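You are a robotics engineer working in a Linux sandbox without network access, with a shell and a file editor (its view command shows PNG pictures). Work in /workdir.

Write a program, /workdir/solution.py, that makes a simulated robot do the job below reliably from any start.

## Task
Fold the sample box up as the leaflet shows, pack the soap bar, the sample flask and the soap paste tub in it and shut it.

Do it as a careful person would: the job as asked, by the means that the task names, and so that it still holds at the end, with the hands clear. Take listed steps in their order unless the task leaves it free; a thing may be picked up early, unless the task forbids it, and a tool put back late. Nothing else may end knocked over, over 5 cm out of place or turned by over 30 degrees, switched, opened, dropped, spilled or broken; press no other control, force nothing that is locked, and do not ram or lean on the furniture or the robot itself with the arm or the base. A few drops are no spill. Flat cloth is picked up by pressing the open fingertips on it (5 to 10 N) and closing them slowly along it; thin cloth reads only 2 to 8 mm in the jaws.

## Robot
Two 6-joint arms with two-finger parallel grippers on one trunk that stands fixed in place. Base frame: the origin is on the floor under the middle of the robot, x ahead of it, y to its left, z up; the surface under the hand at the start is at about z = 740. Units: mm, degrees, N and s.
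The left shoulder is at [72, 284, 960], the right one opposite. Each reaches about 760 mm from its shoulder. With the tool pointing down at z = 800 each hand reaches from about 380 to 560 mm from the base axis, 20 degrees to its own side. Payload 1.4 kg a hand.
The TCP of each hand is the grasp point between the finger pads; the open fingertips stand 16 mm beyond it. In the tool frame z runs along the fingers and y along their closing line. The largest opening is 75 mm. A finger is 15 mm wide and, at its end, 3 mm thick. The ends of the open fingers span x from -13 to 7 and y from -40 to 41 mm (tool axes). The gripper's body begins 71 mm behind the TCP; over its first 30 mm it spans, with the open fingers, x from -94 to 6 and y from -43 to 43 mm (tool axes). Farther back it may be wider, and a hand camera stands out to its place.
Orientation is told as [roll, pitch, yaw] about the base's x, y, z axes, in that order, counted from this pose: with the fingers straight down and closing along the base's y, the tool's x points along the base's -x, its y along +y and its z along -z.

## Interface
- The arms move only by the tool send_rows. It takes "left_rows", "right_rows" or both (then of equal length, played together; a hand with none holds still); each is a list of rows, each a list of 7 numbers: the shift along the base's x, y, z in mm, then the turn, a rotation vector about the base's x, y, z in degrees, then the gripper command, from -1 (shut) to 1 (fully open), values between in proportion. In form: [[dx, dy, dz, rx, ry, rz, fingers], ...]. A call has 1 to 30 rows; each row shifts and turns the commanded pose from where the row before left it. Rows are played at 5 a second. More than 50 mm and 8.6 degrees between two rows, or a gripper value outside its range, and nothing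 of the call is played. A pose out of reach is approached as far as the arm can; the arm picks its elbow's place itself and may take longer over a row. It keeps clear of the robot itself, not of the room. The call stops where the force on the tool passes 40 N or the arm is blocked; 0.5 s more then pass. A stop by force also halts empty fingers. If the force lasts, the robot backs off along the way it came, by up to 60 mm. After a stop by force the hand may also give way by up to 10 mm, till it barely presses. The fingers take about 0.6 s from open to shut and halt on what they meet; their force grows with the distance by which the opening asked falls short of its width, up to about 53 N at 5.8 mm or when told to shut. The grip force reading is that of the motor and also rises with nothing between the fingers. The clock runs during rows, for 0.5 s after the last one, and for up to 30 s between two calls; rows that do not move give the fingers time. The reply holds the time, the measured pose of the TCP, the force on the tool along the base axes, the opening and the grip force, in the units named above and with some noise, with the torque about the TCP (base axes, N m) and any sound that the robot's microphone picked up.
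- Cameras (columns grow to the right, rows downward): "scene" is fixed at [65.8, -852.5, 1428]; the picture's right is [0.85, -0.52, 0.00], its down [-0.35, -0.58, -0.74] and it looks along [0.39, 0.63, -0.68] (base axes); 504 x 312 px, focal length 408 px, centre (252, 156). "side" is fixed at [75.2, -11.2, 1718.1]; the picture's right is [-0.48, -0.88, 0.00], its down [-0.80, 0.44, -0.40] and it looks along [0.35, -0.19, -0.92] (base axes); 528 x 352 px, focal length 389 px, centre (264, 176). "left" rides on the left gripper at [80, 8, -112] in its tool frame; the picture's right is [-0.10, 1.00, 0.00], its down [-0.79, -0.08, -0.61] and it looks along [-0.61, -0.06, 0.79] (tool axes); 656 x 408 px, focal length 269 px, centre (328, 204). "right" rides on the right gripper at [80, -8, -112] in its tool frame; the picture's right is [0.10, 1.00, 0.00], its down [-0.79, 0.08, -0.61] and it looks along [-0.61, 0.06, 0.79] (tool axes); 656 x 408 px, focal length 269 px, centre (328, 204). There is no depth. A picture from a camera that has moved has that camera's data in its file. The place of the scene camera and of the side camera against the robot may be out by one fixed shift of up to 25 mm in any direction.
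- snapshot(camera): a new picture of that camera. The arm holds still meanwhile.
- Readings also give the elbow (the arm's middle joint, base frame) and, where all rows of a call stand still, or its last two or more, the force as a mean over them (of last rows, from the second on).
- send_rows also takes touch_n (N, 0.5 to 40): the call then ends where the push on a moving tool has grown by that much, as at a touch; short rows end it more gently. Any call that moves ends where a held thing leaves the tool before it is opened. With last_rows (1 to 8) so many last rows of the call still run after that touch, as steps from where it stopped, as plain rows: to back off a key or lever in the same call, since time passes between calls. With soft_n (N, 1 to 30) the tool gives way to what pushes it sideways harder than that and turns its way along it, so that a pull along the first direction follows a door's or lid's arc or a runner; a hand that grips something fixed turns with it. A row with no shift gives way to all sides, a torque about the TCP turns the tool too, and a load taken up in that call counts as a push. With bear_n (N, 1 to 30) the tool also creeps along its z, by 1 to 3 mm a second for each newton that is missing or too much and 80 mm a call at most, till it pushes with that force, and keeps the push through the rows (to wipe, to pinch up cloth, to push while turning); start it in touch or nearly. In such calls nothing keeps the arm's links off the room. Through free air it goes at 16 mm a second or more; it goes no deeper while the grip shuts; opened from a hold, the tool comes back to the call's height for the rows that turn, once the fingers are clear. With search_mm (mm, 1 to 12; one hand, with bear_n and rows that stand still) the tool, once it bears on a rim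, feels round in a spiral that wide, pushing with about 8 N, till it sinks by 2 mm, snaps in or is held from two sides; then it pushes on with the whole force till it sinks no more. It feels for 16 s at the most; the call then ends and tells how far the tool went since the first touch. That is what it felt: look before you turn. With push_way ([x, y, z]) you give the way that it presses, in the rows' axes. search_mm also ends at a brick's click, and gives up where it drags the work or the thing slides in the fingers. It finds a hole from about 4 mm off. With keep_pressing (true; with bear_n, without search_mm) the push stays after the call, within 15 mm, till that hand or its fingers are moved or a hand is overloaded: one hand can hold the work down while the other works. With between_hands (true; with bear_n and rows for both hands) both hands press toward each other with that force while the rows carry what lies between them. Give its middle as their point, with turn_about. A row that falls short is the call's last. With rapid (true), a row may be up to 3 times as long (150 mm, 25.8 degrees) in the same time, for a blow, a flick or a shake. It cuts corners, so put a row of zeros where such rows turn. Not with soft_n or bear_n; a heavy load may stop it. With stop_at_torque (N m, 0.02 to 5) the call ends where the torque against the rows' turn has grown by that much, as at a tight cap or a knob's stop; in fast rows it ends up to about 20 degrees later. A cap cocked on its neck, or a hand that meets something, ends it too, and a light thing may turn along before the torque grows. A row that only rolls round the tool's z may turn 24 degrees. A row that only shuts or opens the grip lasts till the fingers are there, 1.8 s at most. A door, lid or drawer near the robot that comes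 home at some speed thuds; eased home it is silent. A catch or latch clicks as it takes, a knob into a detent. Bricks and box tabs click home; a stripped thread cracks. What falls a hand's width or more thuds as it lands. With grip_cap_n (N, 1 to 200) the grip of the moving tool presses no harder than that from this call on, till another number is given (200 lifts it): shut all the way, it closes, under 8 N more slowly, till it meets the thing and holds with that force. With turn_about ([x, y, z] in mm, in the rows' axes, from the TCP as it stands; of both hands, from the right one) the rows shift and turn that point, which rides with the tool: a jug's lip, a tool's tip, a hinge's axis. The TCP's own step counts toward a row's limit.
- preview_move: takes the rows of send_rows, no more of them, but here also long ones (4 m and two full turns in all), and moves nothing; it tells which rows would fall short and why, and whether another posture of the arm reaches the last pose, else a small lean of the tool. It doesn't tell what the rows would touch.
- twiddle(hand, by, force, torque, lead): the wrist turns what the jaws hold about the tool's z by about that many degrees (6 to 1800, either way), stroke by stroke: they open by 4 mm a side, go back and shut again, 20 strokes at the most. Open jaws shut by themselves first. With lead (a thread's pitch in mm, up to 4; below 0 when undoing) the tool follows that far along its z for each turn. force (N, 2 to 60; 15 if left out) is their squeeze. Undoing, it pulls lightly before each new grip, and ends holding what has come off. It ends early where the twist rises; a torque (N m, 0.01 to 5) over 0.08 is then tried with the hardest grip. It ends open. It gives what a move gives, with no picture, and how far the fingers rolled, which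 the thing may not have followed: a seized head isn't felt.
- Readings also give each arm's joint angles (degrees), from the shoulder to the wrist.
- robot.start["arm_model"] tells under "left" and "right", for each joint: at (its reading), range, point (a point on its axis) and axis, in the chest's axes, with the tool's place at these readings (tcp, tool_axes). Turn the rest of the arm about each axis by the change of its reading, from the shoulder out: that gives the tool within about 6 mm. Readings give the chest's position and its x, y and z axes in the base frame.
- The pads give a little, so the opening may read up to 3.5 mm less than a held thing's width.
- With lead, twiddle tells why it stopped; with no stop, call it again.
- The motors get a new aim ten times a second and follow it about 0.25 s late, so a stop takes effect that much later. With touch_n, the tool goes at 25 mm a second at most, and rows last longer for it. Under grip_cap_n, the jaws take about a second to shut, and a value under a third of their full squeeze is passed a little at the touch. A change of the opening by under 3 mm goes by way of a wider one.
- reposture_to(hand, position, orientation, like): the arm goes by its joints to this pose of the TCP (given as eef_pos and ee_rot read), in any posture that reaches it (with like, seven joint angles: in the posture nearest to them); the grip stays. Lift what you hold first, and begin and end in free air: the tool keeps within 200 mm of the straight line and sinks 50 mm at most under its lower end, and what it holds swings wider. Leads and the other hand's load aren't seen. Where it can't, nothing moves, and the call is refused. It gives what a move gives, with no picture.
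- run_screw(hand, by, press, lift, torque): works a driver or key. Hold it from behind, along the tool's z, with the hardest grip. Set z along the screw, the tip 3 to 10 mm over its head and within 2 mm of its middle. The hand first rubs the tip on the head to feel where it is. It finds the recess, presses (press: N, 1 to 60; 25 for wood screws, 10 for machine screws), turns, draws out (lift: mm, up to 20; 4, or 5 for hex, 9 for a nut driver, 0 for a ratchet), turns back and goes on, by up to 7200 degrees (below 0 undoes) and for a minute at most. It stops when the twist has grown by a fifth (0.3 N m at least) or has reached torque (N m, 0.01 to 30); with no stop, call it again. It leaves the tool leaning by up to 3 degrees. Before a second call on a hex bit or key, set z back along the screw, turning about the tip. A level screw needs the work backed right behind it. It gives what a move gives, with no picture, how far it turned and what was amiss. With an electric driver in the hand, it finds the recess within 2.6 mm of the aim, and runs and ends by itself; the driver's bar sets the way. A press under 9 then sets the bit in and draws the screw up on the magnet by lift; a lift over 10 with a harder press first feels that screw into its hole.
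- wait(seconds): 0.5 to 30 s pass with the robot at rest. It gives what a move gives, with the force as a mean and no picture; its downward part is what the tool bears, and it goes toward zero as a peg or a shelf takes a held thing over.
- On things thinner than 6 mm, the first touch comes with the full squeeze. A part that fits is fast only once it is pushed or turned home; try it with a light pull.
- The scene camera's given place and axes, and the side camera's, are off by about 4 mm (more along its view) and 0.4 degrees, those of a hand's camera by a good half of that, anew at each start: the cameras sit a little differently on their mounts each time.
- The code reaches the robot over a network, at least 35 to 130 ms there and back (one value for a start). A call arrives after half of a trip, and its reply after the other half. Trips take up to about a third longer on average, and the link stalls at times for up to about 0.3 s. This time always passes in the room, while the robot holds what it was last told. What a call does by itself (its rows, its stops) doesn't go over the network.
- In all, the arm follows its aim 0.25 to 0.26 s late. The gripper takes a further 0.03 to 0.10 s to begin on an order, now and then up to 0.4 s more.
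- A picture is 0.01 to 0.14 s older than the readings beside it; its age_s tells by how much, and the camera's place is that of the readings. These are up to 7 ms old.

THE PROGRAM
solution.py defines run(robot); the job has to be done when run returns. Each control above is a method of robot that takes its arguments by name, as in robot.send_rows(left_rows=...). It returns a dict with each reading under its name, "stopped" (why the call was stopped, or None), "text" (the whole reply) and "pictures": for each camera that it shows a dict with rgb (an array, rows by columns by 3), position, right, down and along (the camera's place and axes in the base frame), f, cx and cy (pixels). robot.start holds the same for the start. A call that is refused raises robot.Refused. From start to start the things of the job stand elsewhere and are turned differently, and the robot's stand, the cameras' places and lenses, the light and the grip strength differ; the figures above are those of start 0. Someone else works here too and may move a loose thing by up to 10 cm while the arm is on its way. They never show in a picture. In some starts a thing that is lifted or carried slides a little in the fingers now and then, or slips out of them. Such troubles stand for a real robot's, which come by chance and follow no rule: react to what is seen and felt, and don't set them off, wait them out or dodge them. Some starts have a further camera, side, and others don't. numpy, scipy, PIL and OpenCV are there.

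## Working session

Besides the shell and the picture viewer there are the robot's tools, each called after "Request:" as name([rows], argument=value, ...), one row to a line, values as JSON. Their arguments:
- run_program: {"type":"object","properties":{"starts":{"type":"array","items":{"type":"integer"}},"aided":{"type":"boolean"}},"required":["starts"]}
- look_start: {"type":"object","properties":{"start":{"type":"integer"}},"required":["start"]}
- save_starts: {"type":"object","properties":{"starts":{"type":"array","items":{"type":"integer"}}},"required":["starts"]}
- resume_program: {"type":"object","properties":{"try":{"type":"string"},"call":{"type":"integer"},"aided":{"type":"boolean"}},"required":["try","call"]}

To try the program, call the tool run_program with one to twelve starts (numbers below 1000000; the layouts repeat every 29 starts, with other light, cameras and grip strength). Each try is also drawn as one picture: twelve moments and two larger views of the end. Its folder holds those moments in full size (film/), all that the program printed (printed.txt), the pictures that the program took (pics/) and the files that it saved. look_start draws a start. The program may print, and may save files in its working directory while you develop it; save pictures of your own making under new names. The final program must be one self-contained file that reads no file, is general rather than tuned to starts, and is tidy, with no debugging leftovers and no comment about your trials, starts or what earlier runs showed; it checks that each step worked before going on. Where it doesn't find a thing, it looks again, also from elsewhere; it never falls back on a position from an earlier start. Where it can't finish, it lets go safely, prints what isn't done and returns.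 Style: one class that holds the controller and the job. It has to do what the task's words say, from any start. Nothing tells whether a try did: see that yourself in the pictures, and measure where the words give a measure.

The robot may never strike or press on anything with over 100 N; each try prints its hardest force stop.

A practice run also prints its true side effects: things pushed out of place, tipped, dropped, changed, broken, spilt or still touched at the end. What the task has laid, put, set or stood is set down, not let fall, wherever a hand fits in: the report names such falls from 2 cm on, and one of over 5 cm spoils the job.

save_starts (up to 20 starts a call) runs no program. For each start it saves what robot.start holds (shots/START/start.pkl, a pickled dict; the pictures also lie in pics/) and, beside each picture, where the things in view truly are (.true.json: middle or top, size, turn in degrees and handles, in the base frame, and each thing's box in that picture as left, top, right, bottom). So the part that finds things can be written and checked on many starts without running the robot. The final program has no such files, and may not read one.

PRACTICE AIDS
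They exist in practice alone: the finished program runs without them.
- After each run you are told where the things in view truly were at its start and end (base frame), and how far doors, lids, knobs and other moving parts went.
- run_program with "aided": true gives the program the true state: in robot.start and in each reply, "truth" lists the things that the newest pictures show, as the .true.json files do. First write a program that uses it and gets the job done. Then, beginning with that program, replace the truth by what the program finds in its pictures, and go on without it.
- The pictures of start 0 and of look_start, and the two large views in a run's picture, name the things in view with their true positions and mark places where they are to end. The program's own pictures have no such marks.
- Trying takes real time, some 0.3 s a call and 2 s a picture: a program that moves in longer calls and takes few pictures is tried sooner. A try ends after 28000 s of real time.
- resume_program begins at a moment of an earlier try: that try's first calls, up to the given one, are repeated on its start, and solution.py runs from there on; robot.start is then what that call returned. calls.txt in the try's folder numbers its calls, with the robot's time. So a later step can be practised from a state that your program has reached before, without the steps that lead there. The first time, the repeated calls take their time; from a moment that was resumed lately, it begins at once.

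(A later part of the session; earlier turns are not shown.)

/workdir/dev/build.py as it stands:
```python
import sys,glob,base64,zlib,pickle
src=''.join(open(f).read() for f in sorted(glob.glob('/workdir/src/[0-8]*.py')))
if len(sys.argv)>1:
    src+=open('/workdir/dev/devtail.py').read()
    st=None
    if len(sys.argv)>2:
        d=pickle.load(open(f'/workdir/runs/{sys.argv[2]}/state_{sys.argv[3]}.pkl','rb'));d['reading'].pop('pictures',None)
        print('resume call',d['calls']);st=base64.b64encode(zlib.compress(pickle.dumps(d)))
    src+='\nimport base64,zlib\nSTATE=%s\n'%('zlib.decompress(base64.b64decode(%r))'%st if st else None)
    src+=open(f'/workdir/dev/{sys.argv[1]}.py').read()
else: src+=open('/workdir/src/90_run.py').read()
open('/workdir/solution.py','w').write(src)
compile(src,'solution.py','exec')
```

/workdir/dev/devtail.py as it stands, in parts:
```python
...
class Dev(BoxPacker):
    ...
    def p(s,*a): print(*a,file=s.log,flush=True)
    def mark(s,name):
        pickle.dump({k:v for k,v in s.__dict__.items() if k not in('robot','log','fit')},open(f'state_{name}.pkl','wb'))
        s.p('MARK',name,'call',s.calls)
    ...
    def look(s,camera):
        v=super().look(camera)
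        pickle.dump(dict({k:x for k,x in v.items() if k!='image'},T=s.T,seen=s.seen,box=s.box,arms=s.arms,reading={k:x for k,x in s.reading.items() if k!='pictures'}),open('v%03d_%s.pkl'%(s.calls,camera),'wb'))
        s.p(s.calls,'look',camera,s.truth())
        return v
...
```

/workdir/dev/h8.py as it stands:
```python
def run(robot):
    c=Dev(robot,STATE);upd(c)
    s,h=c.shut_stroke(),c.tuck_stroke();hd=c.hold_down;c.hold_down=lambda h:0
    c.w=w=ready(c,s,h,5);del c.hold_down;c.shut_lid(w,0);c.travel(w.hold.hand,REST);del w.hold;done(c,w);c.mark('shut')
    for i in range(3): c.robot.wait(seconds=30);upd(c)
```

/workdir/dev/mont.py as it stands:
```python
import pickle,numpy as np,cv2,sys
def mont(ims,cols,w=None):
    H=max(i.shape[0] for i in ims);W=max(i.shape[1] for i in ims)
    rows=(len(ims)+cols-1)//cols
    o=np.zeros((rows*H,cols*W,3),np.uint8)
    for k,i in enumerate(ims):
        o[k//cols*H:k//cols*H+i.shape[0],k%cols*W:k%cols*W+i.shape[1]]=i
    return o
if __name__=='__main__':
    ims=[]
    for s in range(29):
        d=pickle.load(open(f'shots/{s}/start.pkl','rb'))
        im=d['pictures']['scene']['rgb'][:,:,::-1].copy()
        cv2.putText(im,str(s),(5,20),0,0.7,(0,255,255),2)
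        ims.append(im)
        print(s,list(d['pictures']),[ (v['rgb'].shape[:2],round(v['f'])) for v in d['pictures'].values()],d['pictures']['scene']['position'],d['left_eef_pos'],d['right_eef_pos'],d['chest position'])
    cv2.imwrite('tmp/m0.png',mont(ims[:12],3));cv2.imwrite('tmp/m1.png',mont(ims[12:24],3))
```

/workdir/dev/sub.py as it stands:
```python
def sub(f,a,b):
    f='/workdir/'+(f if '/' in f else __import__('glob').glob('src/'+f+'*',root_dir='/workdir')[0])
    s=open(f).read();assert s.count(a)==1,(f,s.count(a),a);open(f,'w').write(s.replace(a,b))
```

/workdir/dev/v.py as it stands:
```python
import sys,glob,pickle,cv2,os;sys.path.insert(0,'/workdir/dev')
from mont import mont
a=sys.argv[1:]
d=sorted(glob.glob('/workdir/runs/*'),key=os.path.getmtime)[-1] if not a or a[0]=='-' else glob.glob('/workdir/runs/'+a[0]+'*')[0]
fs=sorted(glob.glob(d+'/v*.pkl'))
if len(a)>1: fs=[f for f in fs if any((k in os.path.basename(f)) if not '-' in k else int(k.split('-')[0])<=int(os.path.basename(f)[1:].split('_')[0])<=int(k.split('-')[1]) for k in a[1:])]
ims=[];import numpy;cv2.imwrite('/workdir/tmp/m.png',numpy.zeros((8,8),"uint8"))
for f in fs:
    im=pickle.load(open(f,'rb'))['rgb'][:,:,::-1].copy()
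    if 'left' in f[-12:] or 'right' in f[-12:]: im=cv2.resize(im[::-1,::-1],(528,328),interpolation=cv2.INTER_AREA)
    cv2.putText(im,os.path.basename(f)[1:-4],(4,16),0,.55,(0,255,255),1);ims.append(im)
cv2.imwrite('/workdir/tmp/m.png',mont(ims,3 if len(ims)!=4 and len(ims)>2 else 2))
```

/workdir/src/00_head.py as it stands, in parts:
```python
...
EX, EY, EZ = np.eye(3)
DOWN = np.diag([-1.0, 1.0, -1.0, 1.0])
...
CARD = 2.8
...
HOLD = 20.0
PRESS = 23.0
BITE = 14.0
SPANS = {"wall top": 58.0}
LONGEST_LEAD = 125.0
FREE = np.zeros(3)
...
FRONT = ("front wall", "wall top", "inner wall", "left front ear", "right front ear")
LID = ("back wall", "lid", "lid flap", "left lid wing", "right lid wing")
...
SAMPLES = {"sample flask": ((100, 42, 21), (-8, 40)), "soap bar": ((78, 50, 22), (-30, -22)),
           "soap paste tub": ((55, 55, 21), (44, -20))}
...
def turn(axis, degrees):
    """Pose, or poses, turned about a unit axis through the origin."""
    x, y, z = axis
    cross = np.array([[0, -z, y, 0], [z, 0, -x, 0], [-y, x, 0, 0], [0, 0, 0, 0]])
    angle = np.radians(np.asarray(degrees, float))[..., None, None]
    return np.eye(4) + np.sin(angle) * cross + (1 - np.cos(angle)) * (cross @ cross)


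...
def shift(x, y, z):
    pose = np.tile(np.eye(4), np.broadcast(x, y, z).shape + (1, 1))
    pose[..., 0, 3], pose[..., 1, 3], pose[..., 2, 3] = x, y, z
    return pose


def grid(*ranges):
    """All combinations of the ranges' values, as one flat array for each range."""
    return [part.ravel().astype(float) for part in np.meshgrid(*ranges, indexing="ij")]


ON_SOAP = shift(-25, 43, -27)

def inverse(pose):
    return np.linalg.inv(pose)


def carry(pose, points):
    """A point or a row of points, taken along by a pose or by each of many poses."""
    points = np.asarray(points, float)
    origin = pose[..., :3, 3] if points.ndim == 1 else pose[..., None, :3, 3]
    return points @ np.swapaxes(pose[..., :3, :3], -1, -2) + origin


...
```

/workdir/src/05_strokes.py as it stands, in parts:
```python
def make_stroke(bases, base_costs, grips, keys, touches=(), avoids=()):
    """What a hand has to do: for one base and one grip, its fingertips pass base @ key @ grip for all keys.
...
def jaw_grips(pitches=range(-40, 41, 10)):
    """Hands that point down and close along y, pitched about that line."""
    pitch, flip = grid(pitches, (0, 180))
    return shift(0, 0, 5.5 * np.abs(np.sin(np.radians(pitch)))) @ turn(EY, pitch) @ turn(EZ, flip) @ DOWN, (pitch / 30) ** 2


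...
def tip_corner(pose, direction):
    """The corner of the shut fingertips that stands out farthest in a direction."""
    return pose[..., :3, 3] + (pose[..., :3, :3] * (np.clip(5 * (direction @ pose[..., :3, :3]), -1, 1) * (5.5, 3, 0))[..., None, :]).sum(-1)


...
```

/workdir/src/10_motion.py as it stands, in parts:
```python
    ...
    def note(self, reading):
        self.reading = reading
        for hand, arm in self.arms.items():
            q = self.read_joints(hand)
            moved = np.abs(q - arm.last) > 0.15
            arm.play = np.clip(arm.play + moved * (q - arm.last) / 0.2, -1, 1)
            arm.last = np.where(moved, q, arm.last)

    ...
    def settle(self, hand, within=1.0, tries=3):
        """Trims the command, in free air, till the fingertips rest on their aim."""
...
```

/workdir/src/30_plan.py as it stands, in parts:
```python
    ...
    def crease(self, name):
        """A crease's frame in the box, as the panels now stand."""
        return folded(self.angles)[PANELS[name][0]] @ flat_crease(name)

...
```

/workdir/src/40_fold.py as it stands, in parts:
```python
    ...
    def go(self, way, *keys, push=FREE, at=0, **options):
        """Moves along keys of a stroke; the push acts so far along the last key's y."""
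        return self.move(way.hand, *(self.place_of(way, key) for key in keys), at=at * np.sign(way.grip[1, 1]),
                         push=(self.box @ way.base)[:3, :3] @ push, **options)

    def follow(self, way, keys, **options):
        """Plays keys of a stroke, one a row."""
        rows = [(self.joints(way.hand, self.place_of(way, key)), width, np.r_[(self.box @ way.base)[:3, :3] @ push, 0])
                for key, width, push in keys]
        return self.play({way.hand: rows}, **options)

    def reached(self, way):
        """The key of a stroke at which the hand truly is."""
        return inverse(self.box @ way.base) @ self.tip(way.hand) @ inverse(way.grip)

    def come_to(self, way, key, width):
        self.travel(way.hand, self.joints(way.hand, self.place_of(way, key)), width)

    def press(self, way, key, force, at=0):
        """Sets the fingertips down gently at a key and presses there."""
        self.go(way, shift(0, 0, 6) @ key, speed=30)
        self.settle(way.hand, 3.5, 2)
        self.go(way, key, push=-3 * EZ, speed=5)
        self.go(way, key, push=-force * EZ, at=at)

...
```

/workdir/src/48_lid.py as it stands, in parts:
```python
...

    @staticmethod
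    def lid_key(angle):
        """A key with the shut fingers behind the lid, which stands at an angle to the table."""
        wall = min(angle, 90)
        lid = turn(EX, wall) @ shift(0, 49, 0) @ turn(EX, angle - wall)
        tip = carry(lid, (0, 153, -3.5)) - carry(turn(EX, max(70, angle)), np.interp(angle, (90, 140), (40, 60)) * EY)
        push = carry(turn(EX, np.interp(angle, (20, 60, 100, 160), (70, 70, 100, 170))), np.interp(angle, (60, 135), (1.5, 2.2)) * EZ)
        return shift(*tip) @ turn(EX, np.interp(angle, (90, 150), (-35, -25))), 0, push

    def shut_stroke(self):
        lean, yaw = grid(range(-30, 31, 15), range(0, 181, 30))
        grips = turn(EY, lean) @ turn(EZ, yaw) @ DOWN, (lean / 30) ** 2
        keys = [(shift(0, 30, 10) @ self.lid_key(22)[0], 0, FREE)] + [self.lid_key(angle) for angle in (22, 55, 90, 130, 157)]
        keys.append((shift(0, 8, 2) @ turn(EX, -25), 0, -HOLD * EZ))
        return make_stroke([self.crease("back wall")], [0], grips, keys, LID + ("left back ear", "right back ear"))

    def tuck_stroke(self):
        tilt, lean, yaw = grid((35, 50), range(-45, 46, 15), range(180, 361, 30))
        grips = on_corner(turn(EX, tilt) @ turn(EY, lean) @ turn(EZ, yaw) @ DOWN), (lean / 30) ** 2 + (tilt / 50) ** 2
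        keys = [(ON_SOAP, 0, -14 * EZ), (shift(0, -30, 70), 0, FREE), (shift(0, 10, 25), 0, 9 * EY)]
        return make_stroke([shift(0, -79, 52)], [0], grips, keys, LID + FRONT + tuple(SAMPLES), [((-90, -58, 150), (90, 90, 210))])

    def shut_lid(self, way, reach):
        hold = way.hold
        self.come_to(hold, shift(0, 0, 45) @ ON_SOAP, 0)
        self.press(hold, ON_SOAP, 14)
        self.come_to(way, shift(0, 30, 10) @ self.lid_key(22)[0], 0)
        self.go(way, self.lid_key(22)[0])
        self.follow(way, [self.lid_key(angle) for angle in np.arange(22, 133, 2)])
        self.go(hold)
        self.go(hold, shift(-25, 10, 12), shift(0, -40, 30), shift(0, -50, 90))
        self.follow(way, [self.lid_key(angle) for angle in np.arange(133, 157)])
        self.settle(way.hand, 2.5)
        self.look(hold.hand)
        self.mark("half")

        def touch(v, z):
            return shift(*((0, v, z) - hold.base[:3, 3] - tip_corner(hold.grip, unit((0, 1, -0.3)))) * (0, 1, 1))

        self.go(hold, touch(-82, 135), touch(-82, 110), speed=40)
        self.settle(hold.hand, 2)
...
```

View /workdir/tmp/m.png

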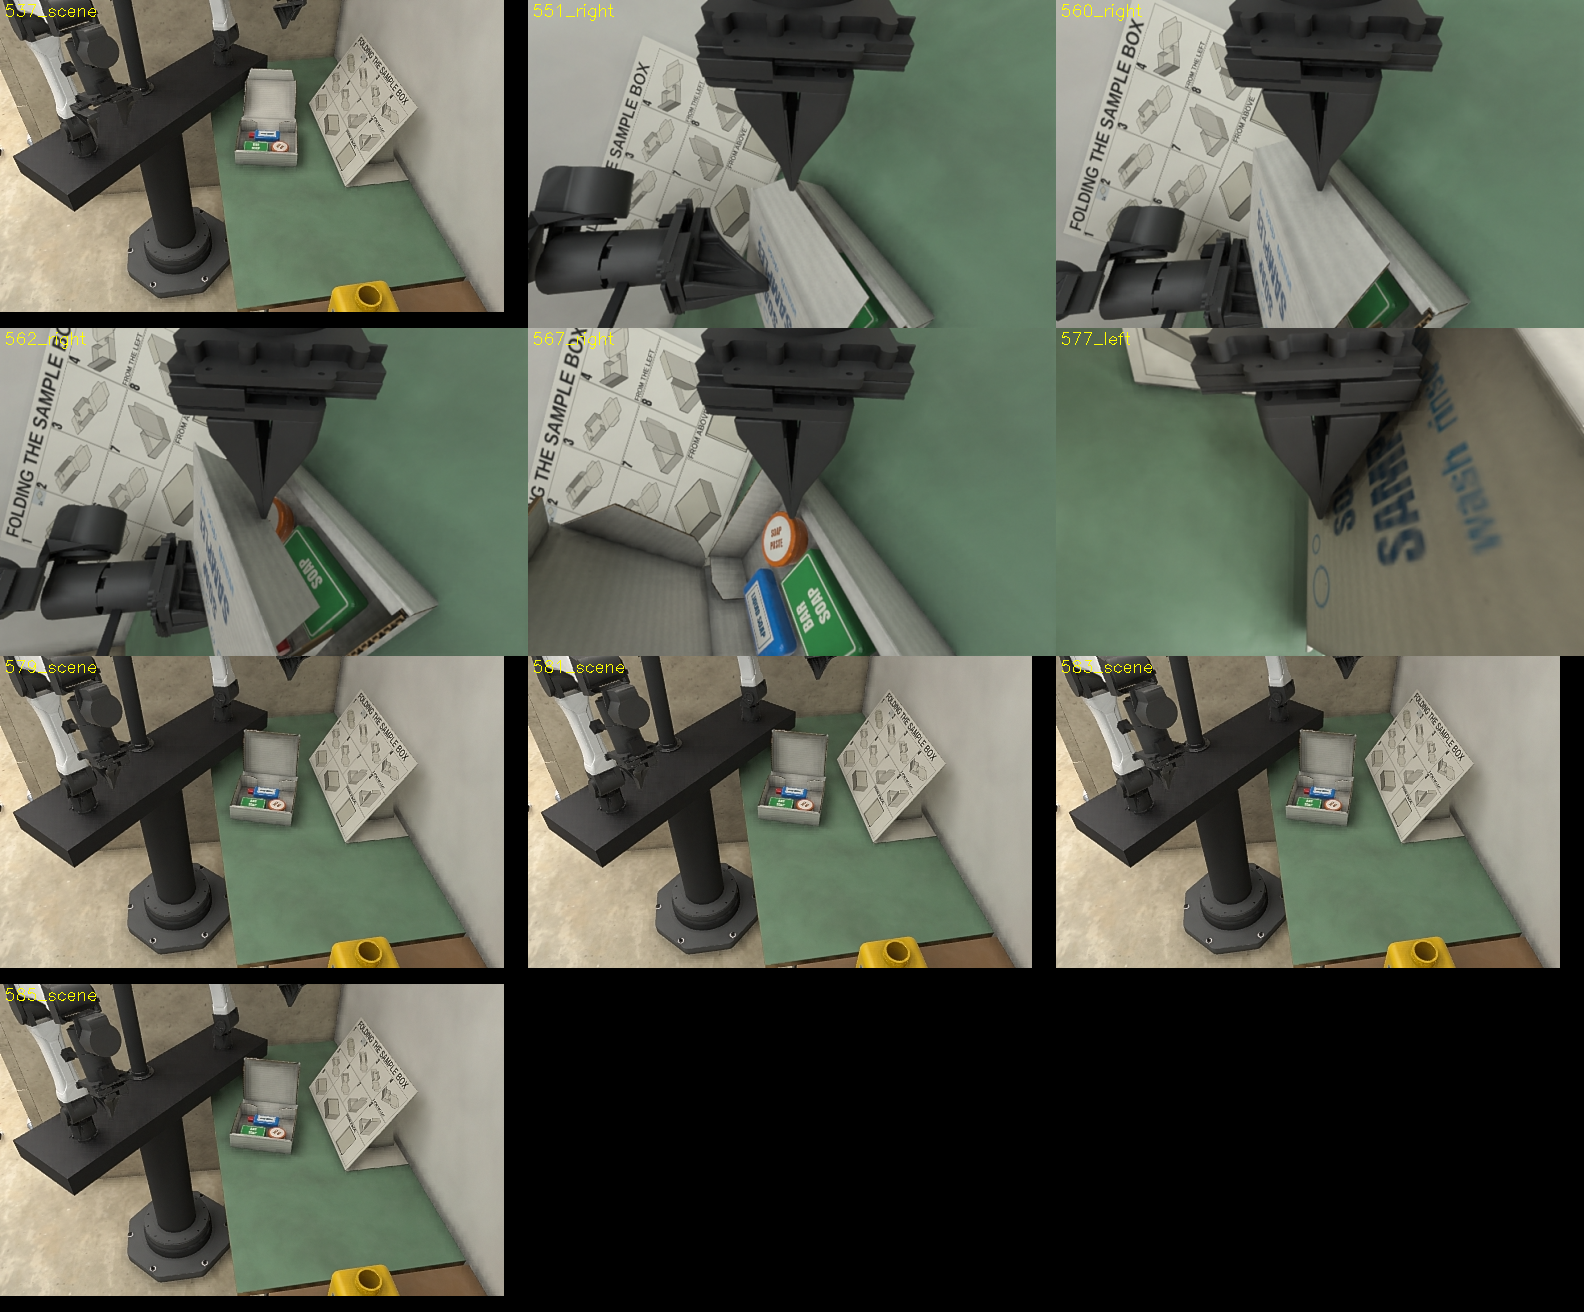

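```bash
cd /workdir; cat > tmp/e.py <<'E'
exec(open('dev/sub.py').read())
s=open('src/48_lid.py').read();a=s.index('    @staticmethod\n    def lid_key')
open('src/48_lid.py','w').write(s[:a]+'''    @staticmethod
    def lid_key(angle):
        """A key with the shut fingers behind the lid, which stands at an angle to the table."""
        wall = min(angle, 90)
        lid = turn(EX, wall) @ shift(0, 49, 0) @ turn(EX, angle - wall)
        tip = carry(lid, (0, 153, -3.5)) - carry(turn(EX, max(70, angle)), np.interp(angle, (90, 140, 157), (40, 60, 75)) * EY)
        push = carry(turn(EX, np.interp(angle, (20, 60, 100, 160), (70, 70, 100, 170))), np.interp(angle, (60, 135), (1.5, 2.2)) * EZ)
        return shift(*tip) @ turn(EX, -35), 0, push

    @staticmethod
    def tuck_key(lid, flap, force=0):
        """A key with one fingertip on the flap and the other on the lid."""
        edge = shift(0, 0, 49) @ turn(EX, lid) @ shift(0, 152.9, 0)
        front = carry(edge @ turn(EX, flap), (0, 27, -CARD / 2))
        along, below = carry(inverse(edge), front)[1:] + (0, CARD / 2)
        tilt = lid - 180 + np.degrees(np.arcsin(below / FORK))
        return shift(*front) @ turn(EX, tilt) @ shift(0, FORK / 2, 0), FORK, (0, force, -1.5)

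    def shut_stroke(self):
        lean, yaw = grid(range(-30, 31, 15), range(0, 181, 30))
        grips = turn(EY, lean) @ turn(EZ, yaw) @ DOWN, (lean / 30) ** 2
        keys = [(shift(0, 30, 10) @ self.lid_key(22)[0], 0, FREE)] + [self.lid_key(angle) for angle in (22, 55, 90, 130, 157)]
        keys.append((shift(0, 8, 2) @ turn(EX, -25), 0, -HOLD * EZ))
        return make_stroke([self.crease("back wall")], [0], grips, keys, LID + ("left back ear", "right back ear"))

    def tuck_stroke(self):
        keys = [(ON_SOAP, 0, -14 * EZ), (shift(0, -20, 35) @ self.tuck_key(157, 60)[0], FORK, FREE),
                self.tuck_key(157, 60), self.tuck_key(168, 104, 6)]
        return make_stroke([self.crease("back wall")], [0], jaw_grips(), keys, LID + FRONT + tuple(SAMPLES))

    def shut_lid(self, way, flap):
        fork = way.hold
        self.come_to(fork, shift(0, 0, 45) @ ON_SOAP, 0)
        self.press(fork, ON_SOAP, 14)
        self.come_to(way, shift(0, 30, 10) @ self.lid_key(22)[0], 0)
        self.go(way, self.lid_key(22)[0])
        self.follow(way, [self.lid_key(angle) for angle in np.arange(22, 127, 2)])
        self.go(fork)
        self.go(fork, shift(0, -20, 40) @ ON_SOAP, shift(0, -95, 60) @ ON_SOAP)
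        self.follow(way, [self.lid_key(angle) for angle in np.arange(127, 158)])
        self.settle(way.hand, 2.5)
        self.look(fork.hand)
        self.mark("half")
        first = self.tuck_key(157, self.angles["lid flap"])[0]
        self.go(fork, shift(0, -65, 35) @ first)
        self.go(fork, shift(0, -5, 25) @ first, width=FORK)
        self.go(fork, shift(0, 0, 12) @ first)
        self.settle(fork.hand, 2)
        self.go(fork, first, push=-1.5 * EZ, speed=20)
        stand = shift(0, 2.5, -CARD / 2) @ turn(EX, -25)
        stand = shift(0, -tip_corner(stand @ way.grip, -EY)[1] + 2.5, -tip_corner(stand @ way.grip, -EZ)[2] - CARD / 2) @ stand
        self.go(way, shift(0, 15, 15) @ self.lid_key(157)[0], shift(0, 15, 80) @ stand, shift(0, 6, 20) @ stand)
        self.press(way, stand, HOLD)
        self.look(fork.hand)
        self.mark("backed")
        back = np.clip(tip_corner(self.reached(way) @ way.grip, -EY)[1] - CARD / 2, 0, 6)
        self.p("=back", back)
        fork.base = fork.base @ shift(0, back, 0)
        force = 4
        self.follow(fork, [self.tuck_key(*part) for part in np.linspace((157, self.angles["lid flap"], 0), (160, flap, force), 15)])
        for _ in range(5):
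            miss = self.tuck_key(160, flap)[0][1, 3] - self.reached(fork)[1, 3]
            if miss < 1.5:
                break
            force += min(0.2 * miss + 0.2, 1.2)
            self.follow(fork, [self.tuck_key(160, flap, force)])
        self.look(fork.hand)
        self.follow(fork, [self.tuck_key(lid, flap, force) for lid in np.arange(160, 168.6, 0.5)])
        self.look(fork.hand)
        self.mark("tucked")
        self.go(fork, shift(0, -158 + FORK / 2, 54), push=-3 * EZ, speed=15)
        self.go(fork, shift(0, -145 + FORK / 2, 51), push=-5 * EZ, speed=15)
        self.go(fork, push=-12 * EZ)
        self.note(self.robot.wait(seconds=20))
        self.go(fork)
        self.go(fork, shift(0, -145 + FORK / 2, 95), speed=30)
        self.go(way)
        self.go(way, shift(0, 25, 70) @ stand)

''')
sub('00','ON_SOAP = shift(-25, 43, -27)','ON_SOAP = shift(-22, -106, 23.5) @ turn(EX, 33)')
sub('00','BITE = 14.0','BITE = 14.0\nFORK = 46.0')
E
python3 tmp/e.py;python3 dev/build.py h8 079_start18 packed; python3 dev/dry.py 18; grep -E "way|^=" tmp/dry/log.txt
```

```text
resume call 536
dry ok 2s
  way left cost 2.88 base [ 0.  81.5  1.4] z [-0.3  0.  -1. ] x [-1.   0.   0.3]
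  way right cost 0.51 base [ 0.  81.5  1.4] z [ 0.3  0.  -0.9] x [-0.9  0.  -0.3]
=back 6.0
```

Request:
resume_program(try="079_start18", call=536, aided=true)

```text
start 18: the program ran to its end; ended at 1485 s after 48 calls; force stops 0; side effects: none; picture: runs/081_start18/film.png
truly, at the start (base frame, mm): sample box middle [424.0, 93.0, 741.0], turned 34.0 degrees; soap bar middle [553.0, -139.0, 751.0], turned -49.0 degrees; sample box inside top [423.0, 94.0, 743.0], turned 34.0 degrees; sample flask middle [683.0, -185.0, 750.0], turned 19.0 degrees; soap paste tub middle [652.0, -53.0, 750.0], turned 60.0 degrees; sample box left back ear middle [269.0, 117.0, 741.0], turned to 0.0 degrees (shut 90.0, open 0.0); sample box back wall middle [365.0, 181.0, 741.0], turned to -0.0 degrees (shut 90.0, open 0.0); sample box left side middle [328.0, 29.0, 741.0], turned to 0.0 degrees (shut 90.0, open 0.0); sample box left lid wing middle [220.0, 209.0, 741.0], turned to 0.0 degrees (shut 90.0, open 0.0); sample box left front ear middle [388.0, -61.0, 741.0], turned to -0.0 degrees (shut 90.0, open 0.0); sample box lid middle [309.0, 265.0, 741.0], turned to 0.0 degrees (shut 90.0, open 0.0); sample box front wall middle [483.0, 5.0, 741.0], turned to -0.0 degrees (shut 90.0, open 0.0); sample box right back ear middle [462.0, 245.0, 741.0], turned to 0.0 degrees (shut 90.0, open 0.0); sample box right side middle [521.0, 157.0, 741.0], turned to 0.0 degrees (shut 90.0, open 0.0); sample box wall top middle [499.0, -19.0, 741.0], turned to -0.0 degrees (shut 90.0, open 0.0); sample box right lid wing middle [396.0, 327.0, 741.0], turned to 0.0 degrees (shut 90.0, open 0.0)
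truly, at the end (base frame, mm): sample box middle [382.0, 117.0, 741.0], turned 32.0 degrees; soap bar middle [367.0, 80.0, 754.0], turned 32.0 degrees; sample box inside top [381.0, 119.0, 743.0], turned 32.0 degrees; sample flask middle [350.0, 149.0, 753.0], turned -148.0 degrees; soap paste tub middle [427.0, 124.0, 753.0], turned -88.0 degrees; sample box lid flap middle [345.0, 177.0, 945.0], turned to 19.7 degrees (shut 90.0, open 0.0); sample box lid middle [331.0, 200.0, 854.0], turned to 52.6 degrees (shut 90.0, open 0.0); sample box right lid wing middle [415.0, 230.0, 853.0], turned to 90.1 degrees (shut 90.0, open 0.0); sample box left lid wing middle [269.0, 140.0, 853.0], turned to 98.2 degrees (shut 90.0, open 0.0); sample box right back ear middle [395.0, 218.0, 766.0], turned to 88.8 degrees (shut 90.0, open 0.0); sample box back wall middle [331.0, 200.0, 760.0], turned to 49.5 degrees (shut 90.0, open 0.0); sample box left back ear middle [286.0, 151.0, 766.0], turned to 88.3 degrees (shut 90.0, open 0.0); box folding leaflet middle [584.0, 322.0, 873.0], turned -45.0 degrees; sample box right side middle [460.0, 166.0, 766.0], turned to 89.2 degrees (shut 90.0, open 0.0); sample box left side middle [304.0, 69.0, 766.0], turned to 89.2 degrees (shut 90.0, open 0.0); sample box wall top middle [424.0, 51.0, 791.0], turned to 89.8 degrees (shut 90.0, open 0.0)
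truly, parts that move: sample box left back ear turns from 90 (shut) to 0 (open) degrees: 0 at the start, 0 to 90 on the way, 88.3 at the end; sample box back wall turns from 90 (shut) to 0 (open) degrees: -0 at the start, -0 to 90.5 on the way, 49.5 at the end; sample box left side turns from 90 (shut) to 0 (open) degrees: 0 at the start, 0 to 89.2 on the way, 89.2 at the end; sample box left lid wing turns from 90 (shut) to 0 (open) degrees: 0 at the start, 0 to 98.3 on the way, 98.2 at the end; sample box left front ear turns from 90 (shut) to 0 (open) degrees: -0 at the start, -0 to 89.6 on the way, 89.6 at the end; sample box lid turns from 90 (shut) to 0 (open) degrees: 0 at the start, -0.4 to 89.2 on the way, 52.6 at the end; sample box front wall turns from 90 (shut) to 0 (open) degrees: -0 at the start, -0 to 89.4 on the way, 89.4 at the end; sample box right back ear turns from 90 (shut) to 0 (open) degrees: 0 at the start, 0 to 90 on the way, 88.8 at the end
```

```bash
cd /workdir; dev/l | cut -c1-130; python3 dev/v.py - 545-999
```

```text
/workdir/runs/081_start18
537 look scene 
 way left cost 2.88 base [0. 81.5 1.4] z [-0.3 0. -1.] x [-1. 0. 0.3]
 way right cost 0.51 base [0. 81.5 1.4] z [0.3 0. -0.9] x [-0.9 0. -0.3]
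538 1291.9 R aim[-22 -26 71] e[-3.5 1.7 -1.7] F[-5 -1 1] w0.2 g43 
539 1293.9 R aim[-22 -26 32] e[-1.2 3. 1.7] F[0 -1 2] w0.2 g43 
540 1294.9 R aim[-22 -26 32] e[-0.3 1.3 -0.3] F[1 0 2] w0.2 g43 
541 1297.0 R aim[-22 -26 26] e[-2.1 0.8 1.] F[-1 0 6] w0.2 g43 
542 1298.3 R aim[-22 -26 26] e[-3.7 0.3 -1.9] F[-1 0 16] w0.2 g43 
543 1302.3 L aim[0 286 46] e[-3.9 3.4 -2.1] F[0 2 1] w0.0 g43 
544 1303.7 L aim[0 256 36] e[-3.9 2.9 -0.9] F[0 2 2] w0.0 g43 flap=62
546 1315.6 L aim[0 26 132] e[-0.1 -0.6 3.1] F[-2 3 2] w0.0 g43 Lbe=90 bw=91 flap=59 lid=35
547 1317.0 R aim[-22 -26 26] e[-0.9 0.7 1.] F[-3 -1 4] w0.2 g43 
548 1319.8 R aim[-22 -121 86] e[-1.5 -1.5 -4.6] F[-2 1 -2] w0.2 g43 Rbe=90
550 1327.3 L aim[0 11 84] e[0.8 -0.4 -0.4] F[0 0 3] w0.0 g43 box(382 117 741 y32 t0) lid=67
551 look right 
MARK half call 551
552 1329.0 R aim[0 -124 135] e[4. 6.7 4.5] F[-6 0 -1] w0.2 g43 
553 1330.9 R aim[0 -64 125] e[-0.9 2.9 1.8] F[-6 -2 -1] w46.5 g0 
554 1331.9 R aim[0 -59 112] e[-1.6 1. 1.8] F[0 0 1] w46.5 g0 
555 1332.9 R aim[0 -59 112] e[1.1 0.5 1.5] F[-1 0 1] w46.5 g0 
556 1334.2 R aim[0 -59 100] e[-2.5 -0.1 -4.6] F[0 0 2] w46.5 g0 bw=90 lid=69
557 1337.6 L aim[0 93 23] e[-4.7 3.8 -0.7] F[0 1 2] w0.0 g43 bw=91
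558 1338.8 L aim[0 87 9] e[-2.1 3. -0.9] F[-2 2 2] w0.0 g43 
559 1339.8 L aim[0 87 9] e[0.9 -0.7 0.8] F[-2 3 2] w0.0 g44 
560 1341.9 L aim[0 87 3] e[4.7 -1.2 -1.3] F[0 0 4] w0.0 g43 
561 1343.5 L aim[0 87 3] e[5.6 0.7 -4.4] F[0 3 20] w0.0 g43 
562 look right 
MARK backed call 562
=back 1.8373701620903176
563 1347.2 R aim[0 -63 107] e[1.7 23.8 -2.2] F[-8 -4 0] w46.3 g1 bw=90 lid=66
564 look right 
565 1351.6 R aim[0 -70 85] e[1.3 23.6 -3.4] F[7 3 1] w46.3 g0 lid=77
566 look right 
MARK tucked call 566
567 1354.8 R aim[0 -52 57] e[-0.5 0.7 3.4] F[6 1 4] w46.3 g0 bw=91 flap=42 lid=85
568 1356.4 R aim[0 -39 54] e[-1.1 -10. 4.8] F[-5 -5 8] w46.1 g0 bw=90 flap=33 lid=87
569 1357.4 R aim[0 -39 54] e[-2.4 -9.7 -0.6] F[-2 -3 13] w46.1 g0 flap=2 lid=89
571 1379.2 R aim[0 -39 54] e[-1.2 -9.9 1.1] F[-3 -4 5] w46.1 g0 box(382 118 741 y32 t0)
572 1381.5 R aim[0 -39 98] e[2.1 -4.4 -1.9] F[1 0 -2] w46.4 g0 box(382 117 741 y32 t0) flap=18 lid=74
573 1383.1 L aim[0 87 3] e[4.7 -0.8 -1.9] F[0 3 6] w0.0 g44 
574 1385.2 L aim[0 112 73] e[2.3 2. -1.7] F[1 -2 -3] w0.0 g43 bw=88 lid=75
575 1390.0 R aim[-323 -340 314] e[0.4 -0.2 1.8] F[2 -1 2] w46.4 g0 Lbe=88 Rbe=89 bw=50 flap=20 lid=53
576 look left 
577 1393.0 L aim[51 229 309] e[-0.9 -0.5 2.6] F[-1 -1 -2] w0.0 g42 
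578 look scene 
MARK shut call 578
580 look scene 
582 look scene 
584 look scene 
```

```bash
cd /workdir; python3 dev/v.py - 560-570
```

```text
(no output)
```

View /workdir/tmp/m.png

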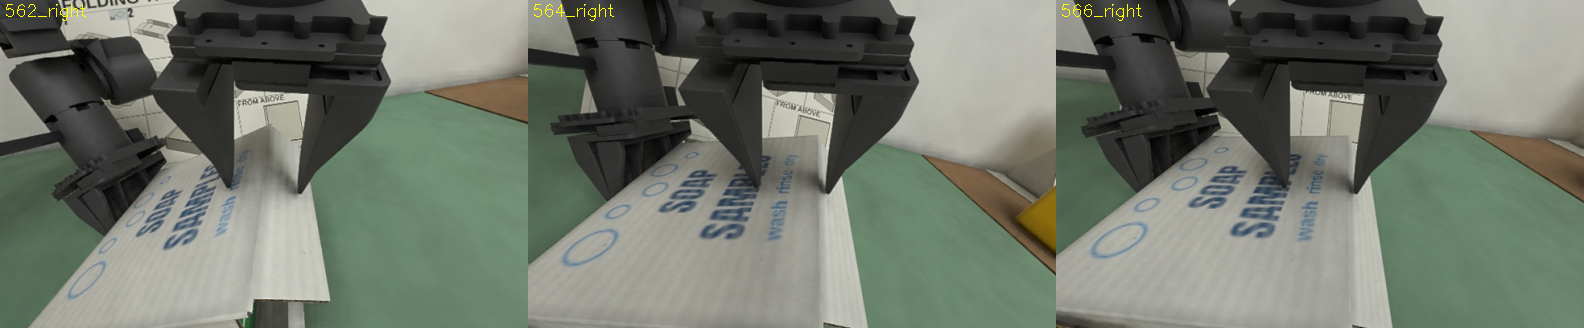

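```bash
cd /workdir; sed -i 's/shut_lid(w,0)/shut_lid(w,104)/' dev/h8.py; python3 dev/build.py h8 079_start18 packed; python3 dev/dry.py 18
```

```text
resume call 536
dry ok 2s
```

Request:
resume_program(try="079_start18", call=536, aided=true)

```text
start 18: the program ran to its end; ended at 1485 s after 47 calls; force stops 0; side effects: none; picture: runs/082_start18/film.png
truly, at the start (base frame, mm): sample box middle [424.0, 93.0, 741.0], turned 34.0 degrees; soap bar middle [553.0, -139.0, 751.0], turned -49.0 degrees; sample box inside top [423.0, 94.0, 743.0], turned 34.0 degrees; sample flask middle [683.0, -185.0, 750.0], turned 19.0 degrees; soap paste tub middle [652.0, -53.0, 750.0], turned 60.0 degrees; sample box left back ear middle [269.0, 117.0, 741.0], turned to 0.0 degrees (shut 90.0, open 0.0); sample box back wall middle [365.0, 181.0, 741.0], turned to -0.0 degrees (shut 90.0, open 0.0); sample box left side middle [328.0, 29.0, 741.0], turned to 0.0 degrees (shut 90.0, open 0.0); sample box left lid wing middle [220.0, 209.0, 741.0], turned to 0.0 degrees (shut 90.0, open 0.0); sample box left front ear middle [388.0, -61.0, 741.0], turned to -0.0 degrees (shut 90.0, open 0.0); sample box lid middle [309.0, 265.0, 741.0], turned to 0.0 degrees (shut 90.0, open 0.0); sample box front wall middle [483.0, 5.0, 741.0], turned to -0.0 degrees (shut 90.0, open 0.0); sample box right back ear middle [462.0, 245.0, 741.0], turned to 0.0 degrees (shut 90.0, open 0.0); sample box right side middle [521.0, 157.0, 741.0], turned to 0.0 degrees (shut 90.0, open 0.0); sample box wall top middle [499.0, -19.0, 741.0], turned to -0.0 degrees (shut 90.0, open 0.0); sample box right lid wing middle [396.0, 327.0, 741.0], turned to 0.0 degrees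 (shut 90.0, open 0.0)
truly, at the end (base frame, mm): sample box middle [377.0, 119.0, 741.0], turned 29.0 degrees; soap bar middle [361.0, 82.0, 754.0], turned 29.0 degrees; sample flask middle [347.0, 152.0, 753.0], turned -151.0 degrees; soap paste tub middle [422.0, 124.0, 753.0], turned -90.0 degrees; sample box back wall middle [337.0, 191.0, 766.0], turned to 87.6 degrees (shut 90.0, open 0.0); sample box right back ear middle [395.0, 219.0, 766.0], turned to 89.5 degrees (shut 90.0, open 0.0); sample box left back ear middle [283.0, 156.0, 766.0], turned to 89.4 degrees (shut 90.0, open 0.0); sample box lid middle [374.0, 125.0, 787.0], turned to 94.7 degrees (shut 90.0, open 0.0); box folding leaflet middle [584.0, 322.0, 873.0], turned -45.0 degrees; sample box right lid wing middle [451.0, 166.0, 768.0], turned to 89.6 degrees (shut 90.0, open 0.0); sample box right side middle [457.0, 164.0, 766.0], turned to 89.7 degrees (shut 90.0, open 0.0); sample box left lid wing middle [301.0, 82.0, 769.0], turned to 97.2 degrees (shut 90.0, open 0.0); sample box left side middle [297.0, 74.0, 766.0], turned to 89.7 degrees (shut 90.0, open 0.0); sample box wall top middle [415.0, 51.0, 790.0], turned to 90.6 degrees (shut 90.0, open 0.0); sample box lid flap middle [412.0, 58.0, 764.0], turned to 84.0 degrees (shut 90.0, open 0.0); sample box inner wall middle [414.0, 54.0, 766.0], turned to 89.4 degrees (shut 90.0, open 0.0)
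truly, parts that move: sample box left back ear turns from 90 (shut) to 0 (open) degrees: 0 at the start, 0 to 90 on the way, 89.4 at the end; sample box back wall turns from 90 (shut) to 0 (open) degrees: -0 at the start, -0 to 90.5 on the way, 87.6 at the end; sample box left side turns from 90 (shut) to 0 (open) degrees: 0 at the start, 0 to 89.7 on the way, 89.7 at the end; sample box left lid wing turns from 90 (shut) to 0 (open) degrees: 0 at the start, 0 to 98.3 on the way, 97.2 at the end; sample box left front ear turns from 90 (shut) to 0 (open) degrees: -0 at the start, -0 to 89.6 on the way, 89.6 at the end; sample box lid turns from 90 (shut) to 0 (open) degrees: 0 at the start, -0.4 to 94.7 on the way, 94.7 at the end; sample box front wall turns from 90 (shut) to 0 (open) degrees: -0 at the start, -0 to 89.5 on the way, 89.5 at the end; sample box right back ear turns from 90 (shut) to 0 (open) degrees: 0 at the start, 0 to 90 on the way, 89.5 at the end
```

```bash
cd /workdir; dev/l | sed -n '/MARK backed/,$p' | cut -c1-130; python3 dev/v.py - 560-580
```

```text
MARK backed call 561
=back 5.373096989043891
562 1346.3 R aim[0 -40 85] e[-6.3 5.5 -1.7] F[-3 -5 2] w46.8 g2 Lbe=89 Rbe=89 box(380 118 741 y31 t0) bw=86 flap=102 lid=76
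563 look right 
564 1350.7 R aim[0 -43 66] e[-9.3 5.3 -2.6] F[-1 -2 3] w46.8 g1 box(377 119 741 y29 t0) bw=87 flap=98 lid=84
565 look right 
MARK tucked call 565
566 1354.2 R aim[0 -48 57] e[-6.5 5.1 -4.3] F[-7 -2 1] w46.4 g0 Lw=97 flap=87 lid=92
567 1355.8 R aim[0 -35 54] e[-7.5 -6.1 -3.7] F[-6 -2 4] w46.5 g0 Lbe=90 Rbe=90 bw=88 flap=86 lid=94
568 1356.8 R aim[0 -35 54] e[-8.1 -5.9 -5.7] F[-3 -2 11] w46.8 g0 Ls=90 flap=85 fw=90 lid=95
570 1378.7 R aim[0 -35 54] e[-6.4 -6.3 -3.4] F[-5 -2 0] w46.4 g0 Lbe=89 flap=84 wt=91
571 1380.9 R aim[0 -35 98] e[1.4 -3.5 -3.2] F[0 0 -3] w46.4 g0 
572 1382.5 L aim[0 87 3] e[-0.4 3. -2.1] F[0 4 8] w0.0 g43 
573 1384.5 L aim[0 112 73] e[0.6 1.5 -1.4] F[0 -2 -1] w0.0 g43 
574 1389.6 R aim[-323 -340 314] e[-1.6 1.4 2.2] F[2 -1 2] w46.4 g0 Rs=90
575 look left 
576 1392.5 L aim[43 227 309] e[-2.5 1.4 1.7] F[-1 -2 -1] w0.0 g43 
577 look scene 
MARK shut call 577
579 look scene 
581 look scene 
583 look scene 
```

```bash
cd /workdir; cp -r src dev/src_ctx5; cat dev/h1.py dev/h2.py dev/h3.py dev/h5.py; dev/l "" 067_start18 | cut -c1-110 | tail -42;  dev/l "" 069_start18 | cut -c1-110 | head -24; cat dev/l
```

```text
def run(robot):
    c=Dev(robot,STATE);upd(c)
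    for n,a in (('left side',162),('right side',171)):
        w=ready(c,c.lift_stroke(n,45),None,9);ok=c.lift(n,w);c.p('=lift',ok);c.pinch_up(n,w,a);done(c,w)
    c.mark('sides')
def run(robot):
    c=Dev(robot,STATE);upd(c)
    for n in ('left front ear','right front ear','right back ear','left back ear'):
        start=0
        for i in range(3):
            for end in (150,125,105,85,65,50):
                w=c.plan(c.ear_stroke(n,start,end),c.box)
                if w: break
            if not w or end<150 and i: end=150;w=ready(c,c.ear_stroke(n,start,end),None,4)
            show(c,w);c.p('=',n,start,end)
            c.twist_ear(n,w,start,end,10);done(c,w)
            if DRY: c.angles[n]=.58*end
            start=c.angles[n]
            if end==150: break
    c.mark('ears')
    n='wall top';w=ready(c,c.lift_stroke(n,30),None,2);c.lift(n,w);c.pinch_up(n,w,122);done(c,w);c.mark('hooked')
def run(robot):
    c=Dev(robot,STATE);upd(c)
    if c.angles['inner wall']<10:
        n='wall top';w=ready(c,c.lift_stroke(n,0,40),None,2);c.lift(n,w);c.go(w,lift_pose(0,66,40),width=70);done(c,w);c.mark('raised')
    c.w=ready(c,c.roll_stroke(),c.flat_spots('front wall'),5);c.roll_front(c.w)
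    c.mark('front')
def run(robot):
    c=Dev(robot,STATE);upd(c)
    for n in ('left lid wing','right lid wing','lid flap'):
        if c.angles[n]>50: continue
        w=ready(c,c.lift_stroke(n,50),None,3);c.lift(n,w);c.pinch_up(n,w,140);done(c,w);c.mark(SH[n])
212 look right 
213 587.9 R aim[-325 -342 314] e[-2.4 -0. 1.2] F[2 -1 3] w70.1 g0 
214 look scene 
MARK raised call 214
 way right cost 2.66 base [-12. -81.5 1.4] z [0.2 0. -1.] x [-1. 0. -0.2]
 way left cost 2.34 base [25. 40. 2.8] z [-0. -0.6 -0.8] x [0.5 0.7 -0.6]
215 592.7 L aim[25 40 28] e[-4.4 4.9 -2.] F[1 0 3] w0.0 g40 
216 594.1 L aim[25 40 9] e[-4.8 3. -1.1] F[-1 0 2] w0.0 g40 
217 595.1 L aim[25 40 9] e[1.1 -1.7 2.] F[-1 1 2] w0.0 g40 
218 597.2 L aim[25 40 3] e[-1. 0.7 1.6] F[-2 2 9] w0.0 g40 box(384 120 741 y32 t0) fw=0
219 598.8 L aim[25 40 3] e[-5.5 5.9 -3.9] F[-1 1 22] w0.0 g40 
220 603.0 R aim[-12 -202 43] e[1.1 4. -0.] F[-7 3 0] w0.0 g44 
221 604.6 R aim[-12 -192 8] e[-0.2 0.7 1.7] F[0 -1 1] w0.0 g43 
222 606.0 R aim[-12 -174 8] e[-2.8 -2.7 -2.8] F[7 -5 -2] w0.0 g43 wt=10
223 608.4 R aim[-12 -159 39] e[-3.3 7.2 5.3] F[10 -5 -2] w0.0 g43 fw=13 iw=25 wt=24
224 610.6 R aim[-12 -144 58] e[-3.5 5.6 4.1] F[8 -5 -2] w4.6 g0 fw=33 iw=24 wt=22
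225 613.3 R aim[-12 -133 67] e[-4.1 7.4 6.4] F[8 -4 0] w24.2 g0 fw=50 iw=23 wt=21
226 615.4 R aim[-12 -121 70] e[-3.7 9.7 5.5] F[8 -4 0] w40.8 g0 fw=64
227 617.9 R aim[-12 -108 68] e[-3.3 13. 5.6] F[7 -2 1] w56.5 g0 fw=78 iw=22
228 619.9 R aim[-12 -89 66] e[-3.1 11.3 3.1] F[7 -2 0] w57.6 g0 Lfe=91 Rfe=91 box(385 120 741 y32 t0) fw=91 wt
MARK up call 228
229 621.3 R aim[-12 -82 60] e[-3.9 10.8 3.4] F[-2 -2 5] w57.5 g0 Rfe=92 iw=26 wt=25
230 622.8 R aim[-12 -77 54] e[-3.8 12.9 -1.6] F[0 -1 6] w57.7 g1 Lfe=92 Rfe=93 iw=33 wt=36
231 624.7 R aim[-12 -73 48] e[-4.2 12.3 -7.] F[0 0 5] w56.0 g1 Lfe=95 Rfe=95 iw=35 wt=52
232 626.1 R aim[-12 -70 43] e[-4.6 8.2 -8.8] F[-3 -1 8] w51.9 g3 Rfe=96 Rs=85 fw=90 iw=39 wt=60
233 627.5 R aim[-12 -69 37] e[-4.9 6.3 -8.1] F[-1 -3 8] w48.9 g1 Ls=86 Rfe=95 Rs=86 fw=91 iw=48 wt=62
234 629.6 R aim[-12 -68 32] e[-7.7 4.5 -16.1] F[-4 0 4] w44.5 g1 Lfe=89 Ls=88 Rfe=89 Rs=88 fw=87 iw=54 wt=79
235 631.6 R aim[-12 -70 28] e[-9.7 5.4 -19.8] F[-4 0 6] w39.4 g1 Ls=89 Rs=89 fw=88 iw=59 wt=83
236 632.8 R aim[-12 -71 25] e[-9.9 5.4 -18.6] F[-5 -1 7] w35.9 g1 iw=63 wt=85
237 look right 
MARK over call 237
238 634.6 R aim[-12 -78 22] e[-10.1 5.1 -19.8] F[-6 -2 4] w19.7 g18 Lfe=90 Rfe=90 fw=89 iw=86 wt=81
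239 635.4 R aim[-12 -78 22] e[-9.6 0.6 -19.6] F[-3 -1 5] w11.2 g16 Ls=88 Rs=88 fw=90 iw=108 wt=70
240 636.2 R aim[-12 -78 22] e[-9.4 -0.4 -19.2] F[-2 0 5] w8.5 g51 iw=109 wt=71
242 look right 
MARK rolled call 242
243 643.1 R aim[-21 -79 3] e[0.2 0.2 0.2] F[2 -1 4] w8.5 g51 
244 644.5 R aim[-21 -79 3] e[0.6 -1.2 1.1] F[0 0 0] w14.6 g0 iw=108
245 645.5 R aim[-21 -79 3] e[0.4 -1. 1.1] F[-1 -1 1] w22.6 g0 
246 646.4 R aim[-21 -79 3] e[0.6 -2.2 1.1] F[1 0 1] w30.4 g0 
247 look right 
MARK front call 247
/workdir/runs/069_start18
238 634.6 R aim[-12 -78 22] e[-9.7 3.5 -19.8] F[-7 -3 4] w16.8 g17 Lfe=90 Rfe=90 fw=89 iw=96 wt=75
239 635.5 R aim[-12 -78 22] e[-9.7 -0.4 -19.6] F[-2 -1 6] w8.8 g26 Ls=88 Rs=88 fw=90 iw=109 wt=72
240 636.3 R aim[-12 -78 22] e[-9.6 -0.6 -19.5] F[-2 0 5] w8.4 g56 
MARK pinched call 240
241 637.5 R aim[-12 -79 6] e[-9.2 -0.1 -3.6] F[4 0 4] w8.4 g56 
242 638.9 R aim[-12 -79 6] e[-9.2 -1.2 -3.] F[0 1 0] w13.5 g0 wt=70
243 640.7 R aim[-12 -79 18] e[-6.9 -0.1 -9.3] F[0 0 -3] w13.3 g2 iw=106
244 642.4 R aim[-12 -79 18] e[-7.1 -1.6 -8.7] F[0 0 -1] w8.6 g35 box(385 120 742 y32 t0) iw=111 wt=69
245 643.6 R aim[-12 -79 18] e[-7.4 -1.6 -10.1] F[4 0 2] w8.6 g35 box(385 120 741 y32 t0)
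246 644.7 R aim[-12 -79 18] e[-8.2 -1.5 -11.4] F[4 0 8] w8.6 g35 
247 646.3 R aim[-12 -79 6] e[-7.5 -0.3 1.] F[3 1 6] w8.6 g34 
248 648.0 R aim[-12 -79 6] e[-7.5 0.1 2.] F[1 0 0] w15.9 g1 fw=89 iw=103
249 649.9 R aim[-12 -79 18] e[-6.3 -0.5 -6.3] F[6 1 -4] w13.3 g2 fw=90 iw=106
250 651.5 R aim[-12 -79 18] e[-6.2 -1.8 -5.5] F[6 0 1] w9.4 g8 iw=111
251 652.8 R aim[-12 -79 18] e[-6.8 -0.8 -6.3] F[2 -1 2] w9.4 g8 
252 653.8 R aim[-12 -79 18] e[-6.9 -0.7 -6.5] F[3 1 9] w9.4 g8 
253 654.8 R aim[-12 -79 18] e[-8.1 -1.4 -11.1] F[0 0 12] w9.5 g10 iw=109 wt=71
254 656.8 R aim[-12 -79 6] e[-7. -0.4 -2.3] F[1 0 5] w9.1 g8 iw=108 wt=72
255 658.5 R aim[-12 -79 6] e[-7. -1.2 -1.6] F[0 1 1] w13.0 g0 Ls=89 iw=107
256 659.7 R aim[-12 -78 18] e[-0.8 0.1 -2.3] F[-1 0 -2] w13.0 g0 Ls=88
257 660.7 R aim[-12 -78 18] e[-1.5 0.3 -2.1] F[3 1 -1] w8.9 g22 Ls=89 Rs=89 wt=73
258 662.0 R aim[-12 -78 18] e[-2.3 0.6 -3.5] F[1 0 2] w8.9 g23 
259 663.0 R aim[-12 -78 18] e[-2.4 0.9 -3.2] F[6 0 12] w8.9 g22 
#!/bin/bash
d=$(ls -dt /workdir/runs/* | head -1); [ -n "$2" ] && d=$(ls -d /workdir/runs/$2*); echo $d; awk -v m="$1" 'm==""||f{print} $0~"MARK "m" "{f=1}' $d/log.txt | sed "s/  */ /g;s/\[ /[/g;s/ \]/]/g" | cut -c1-170
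```

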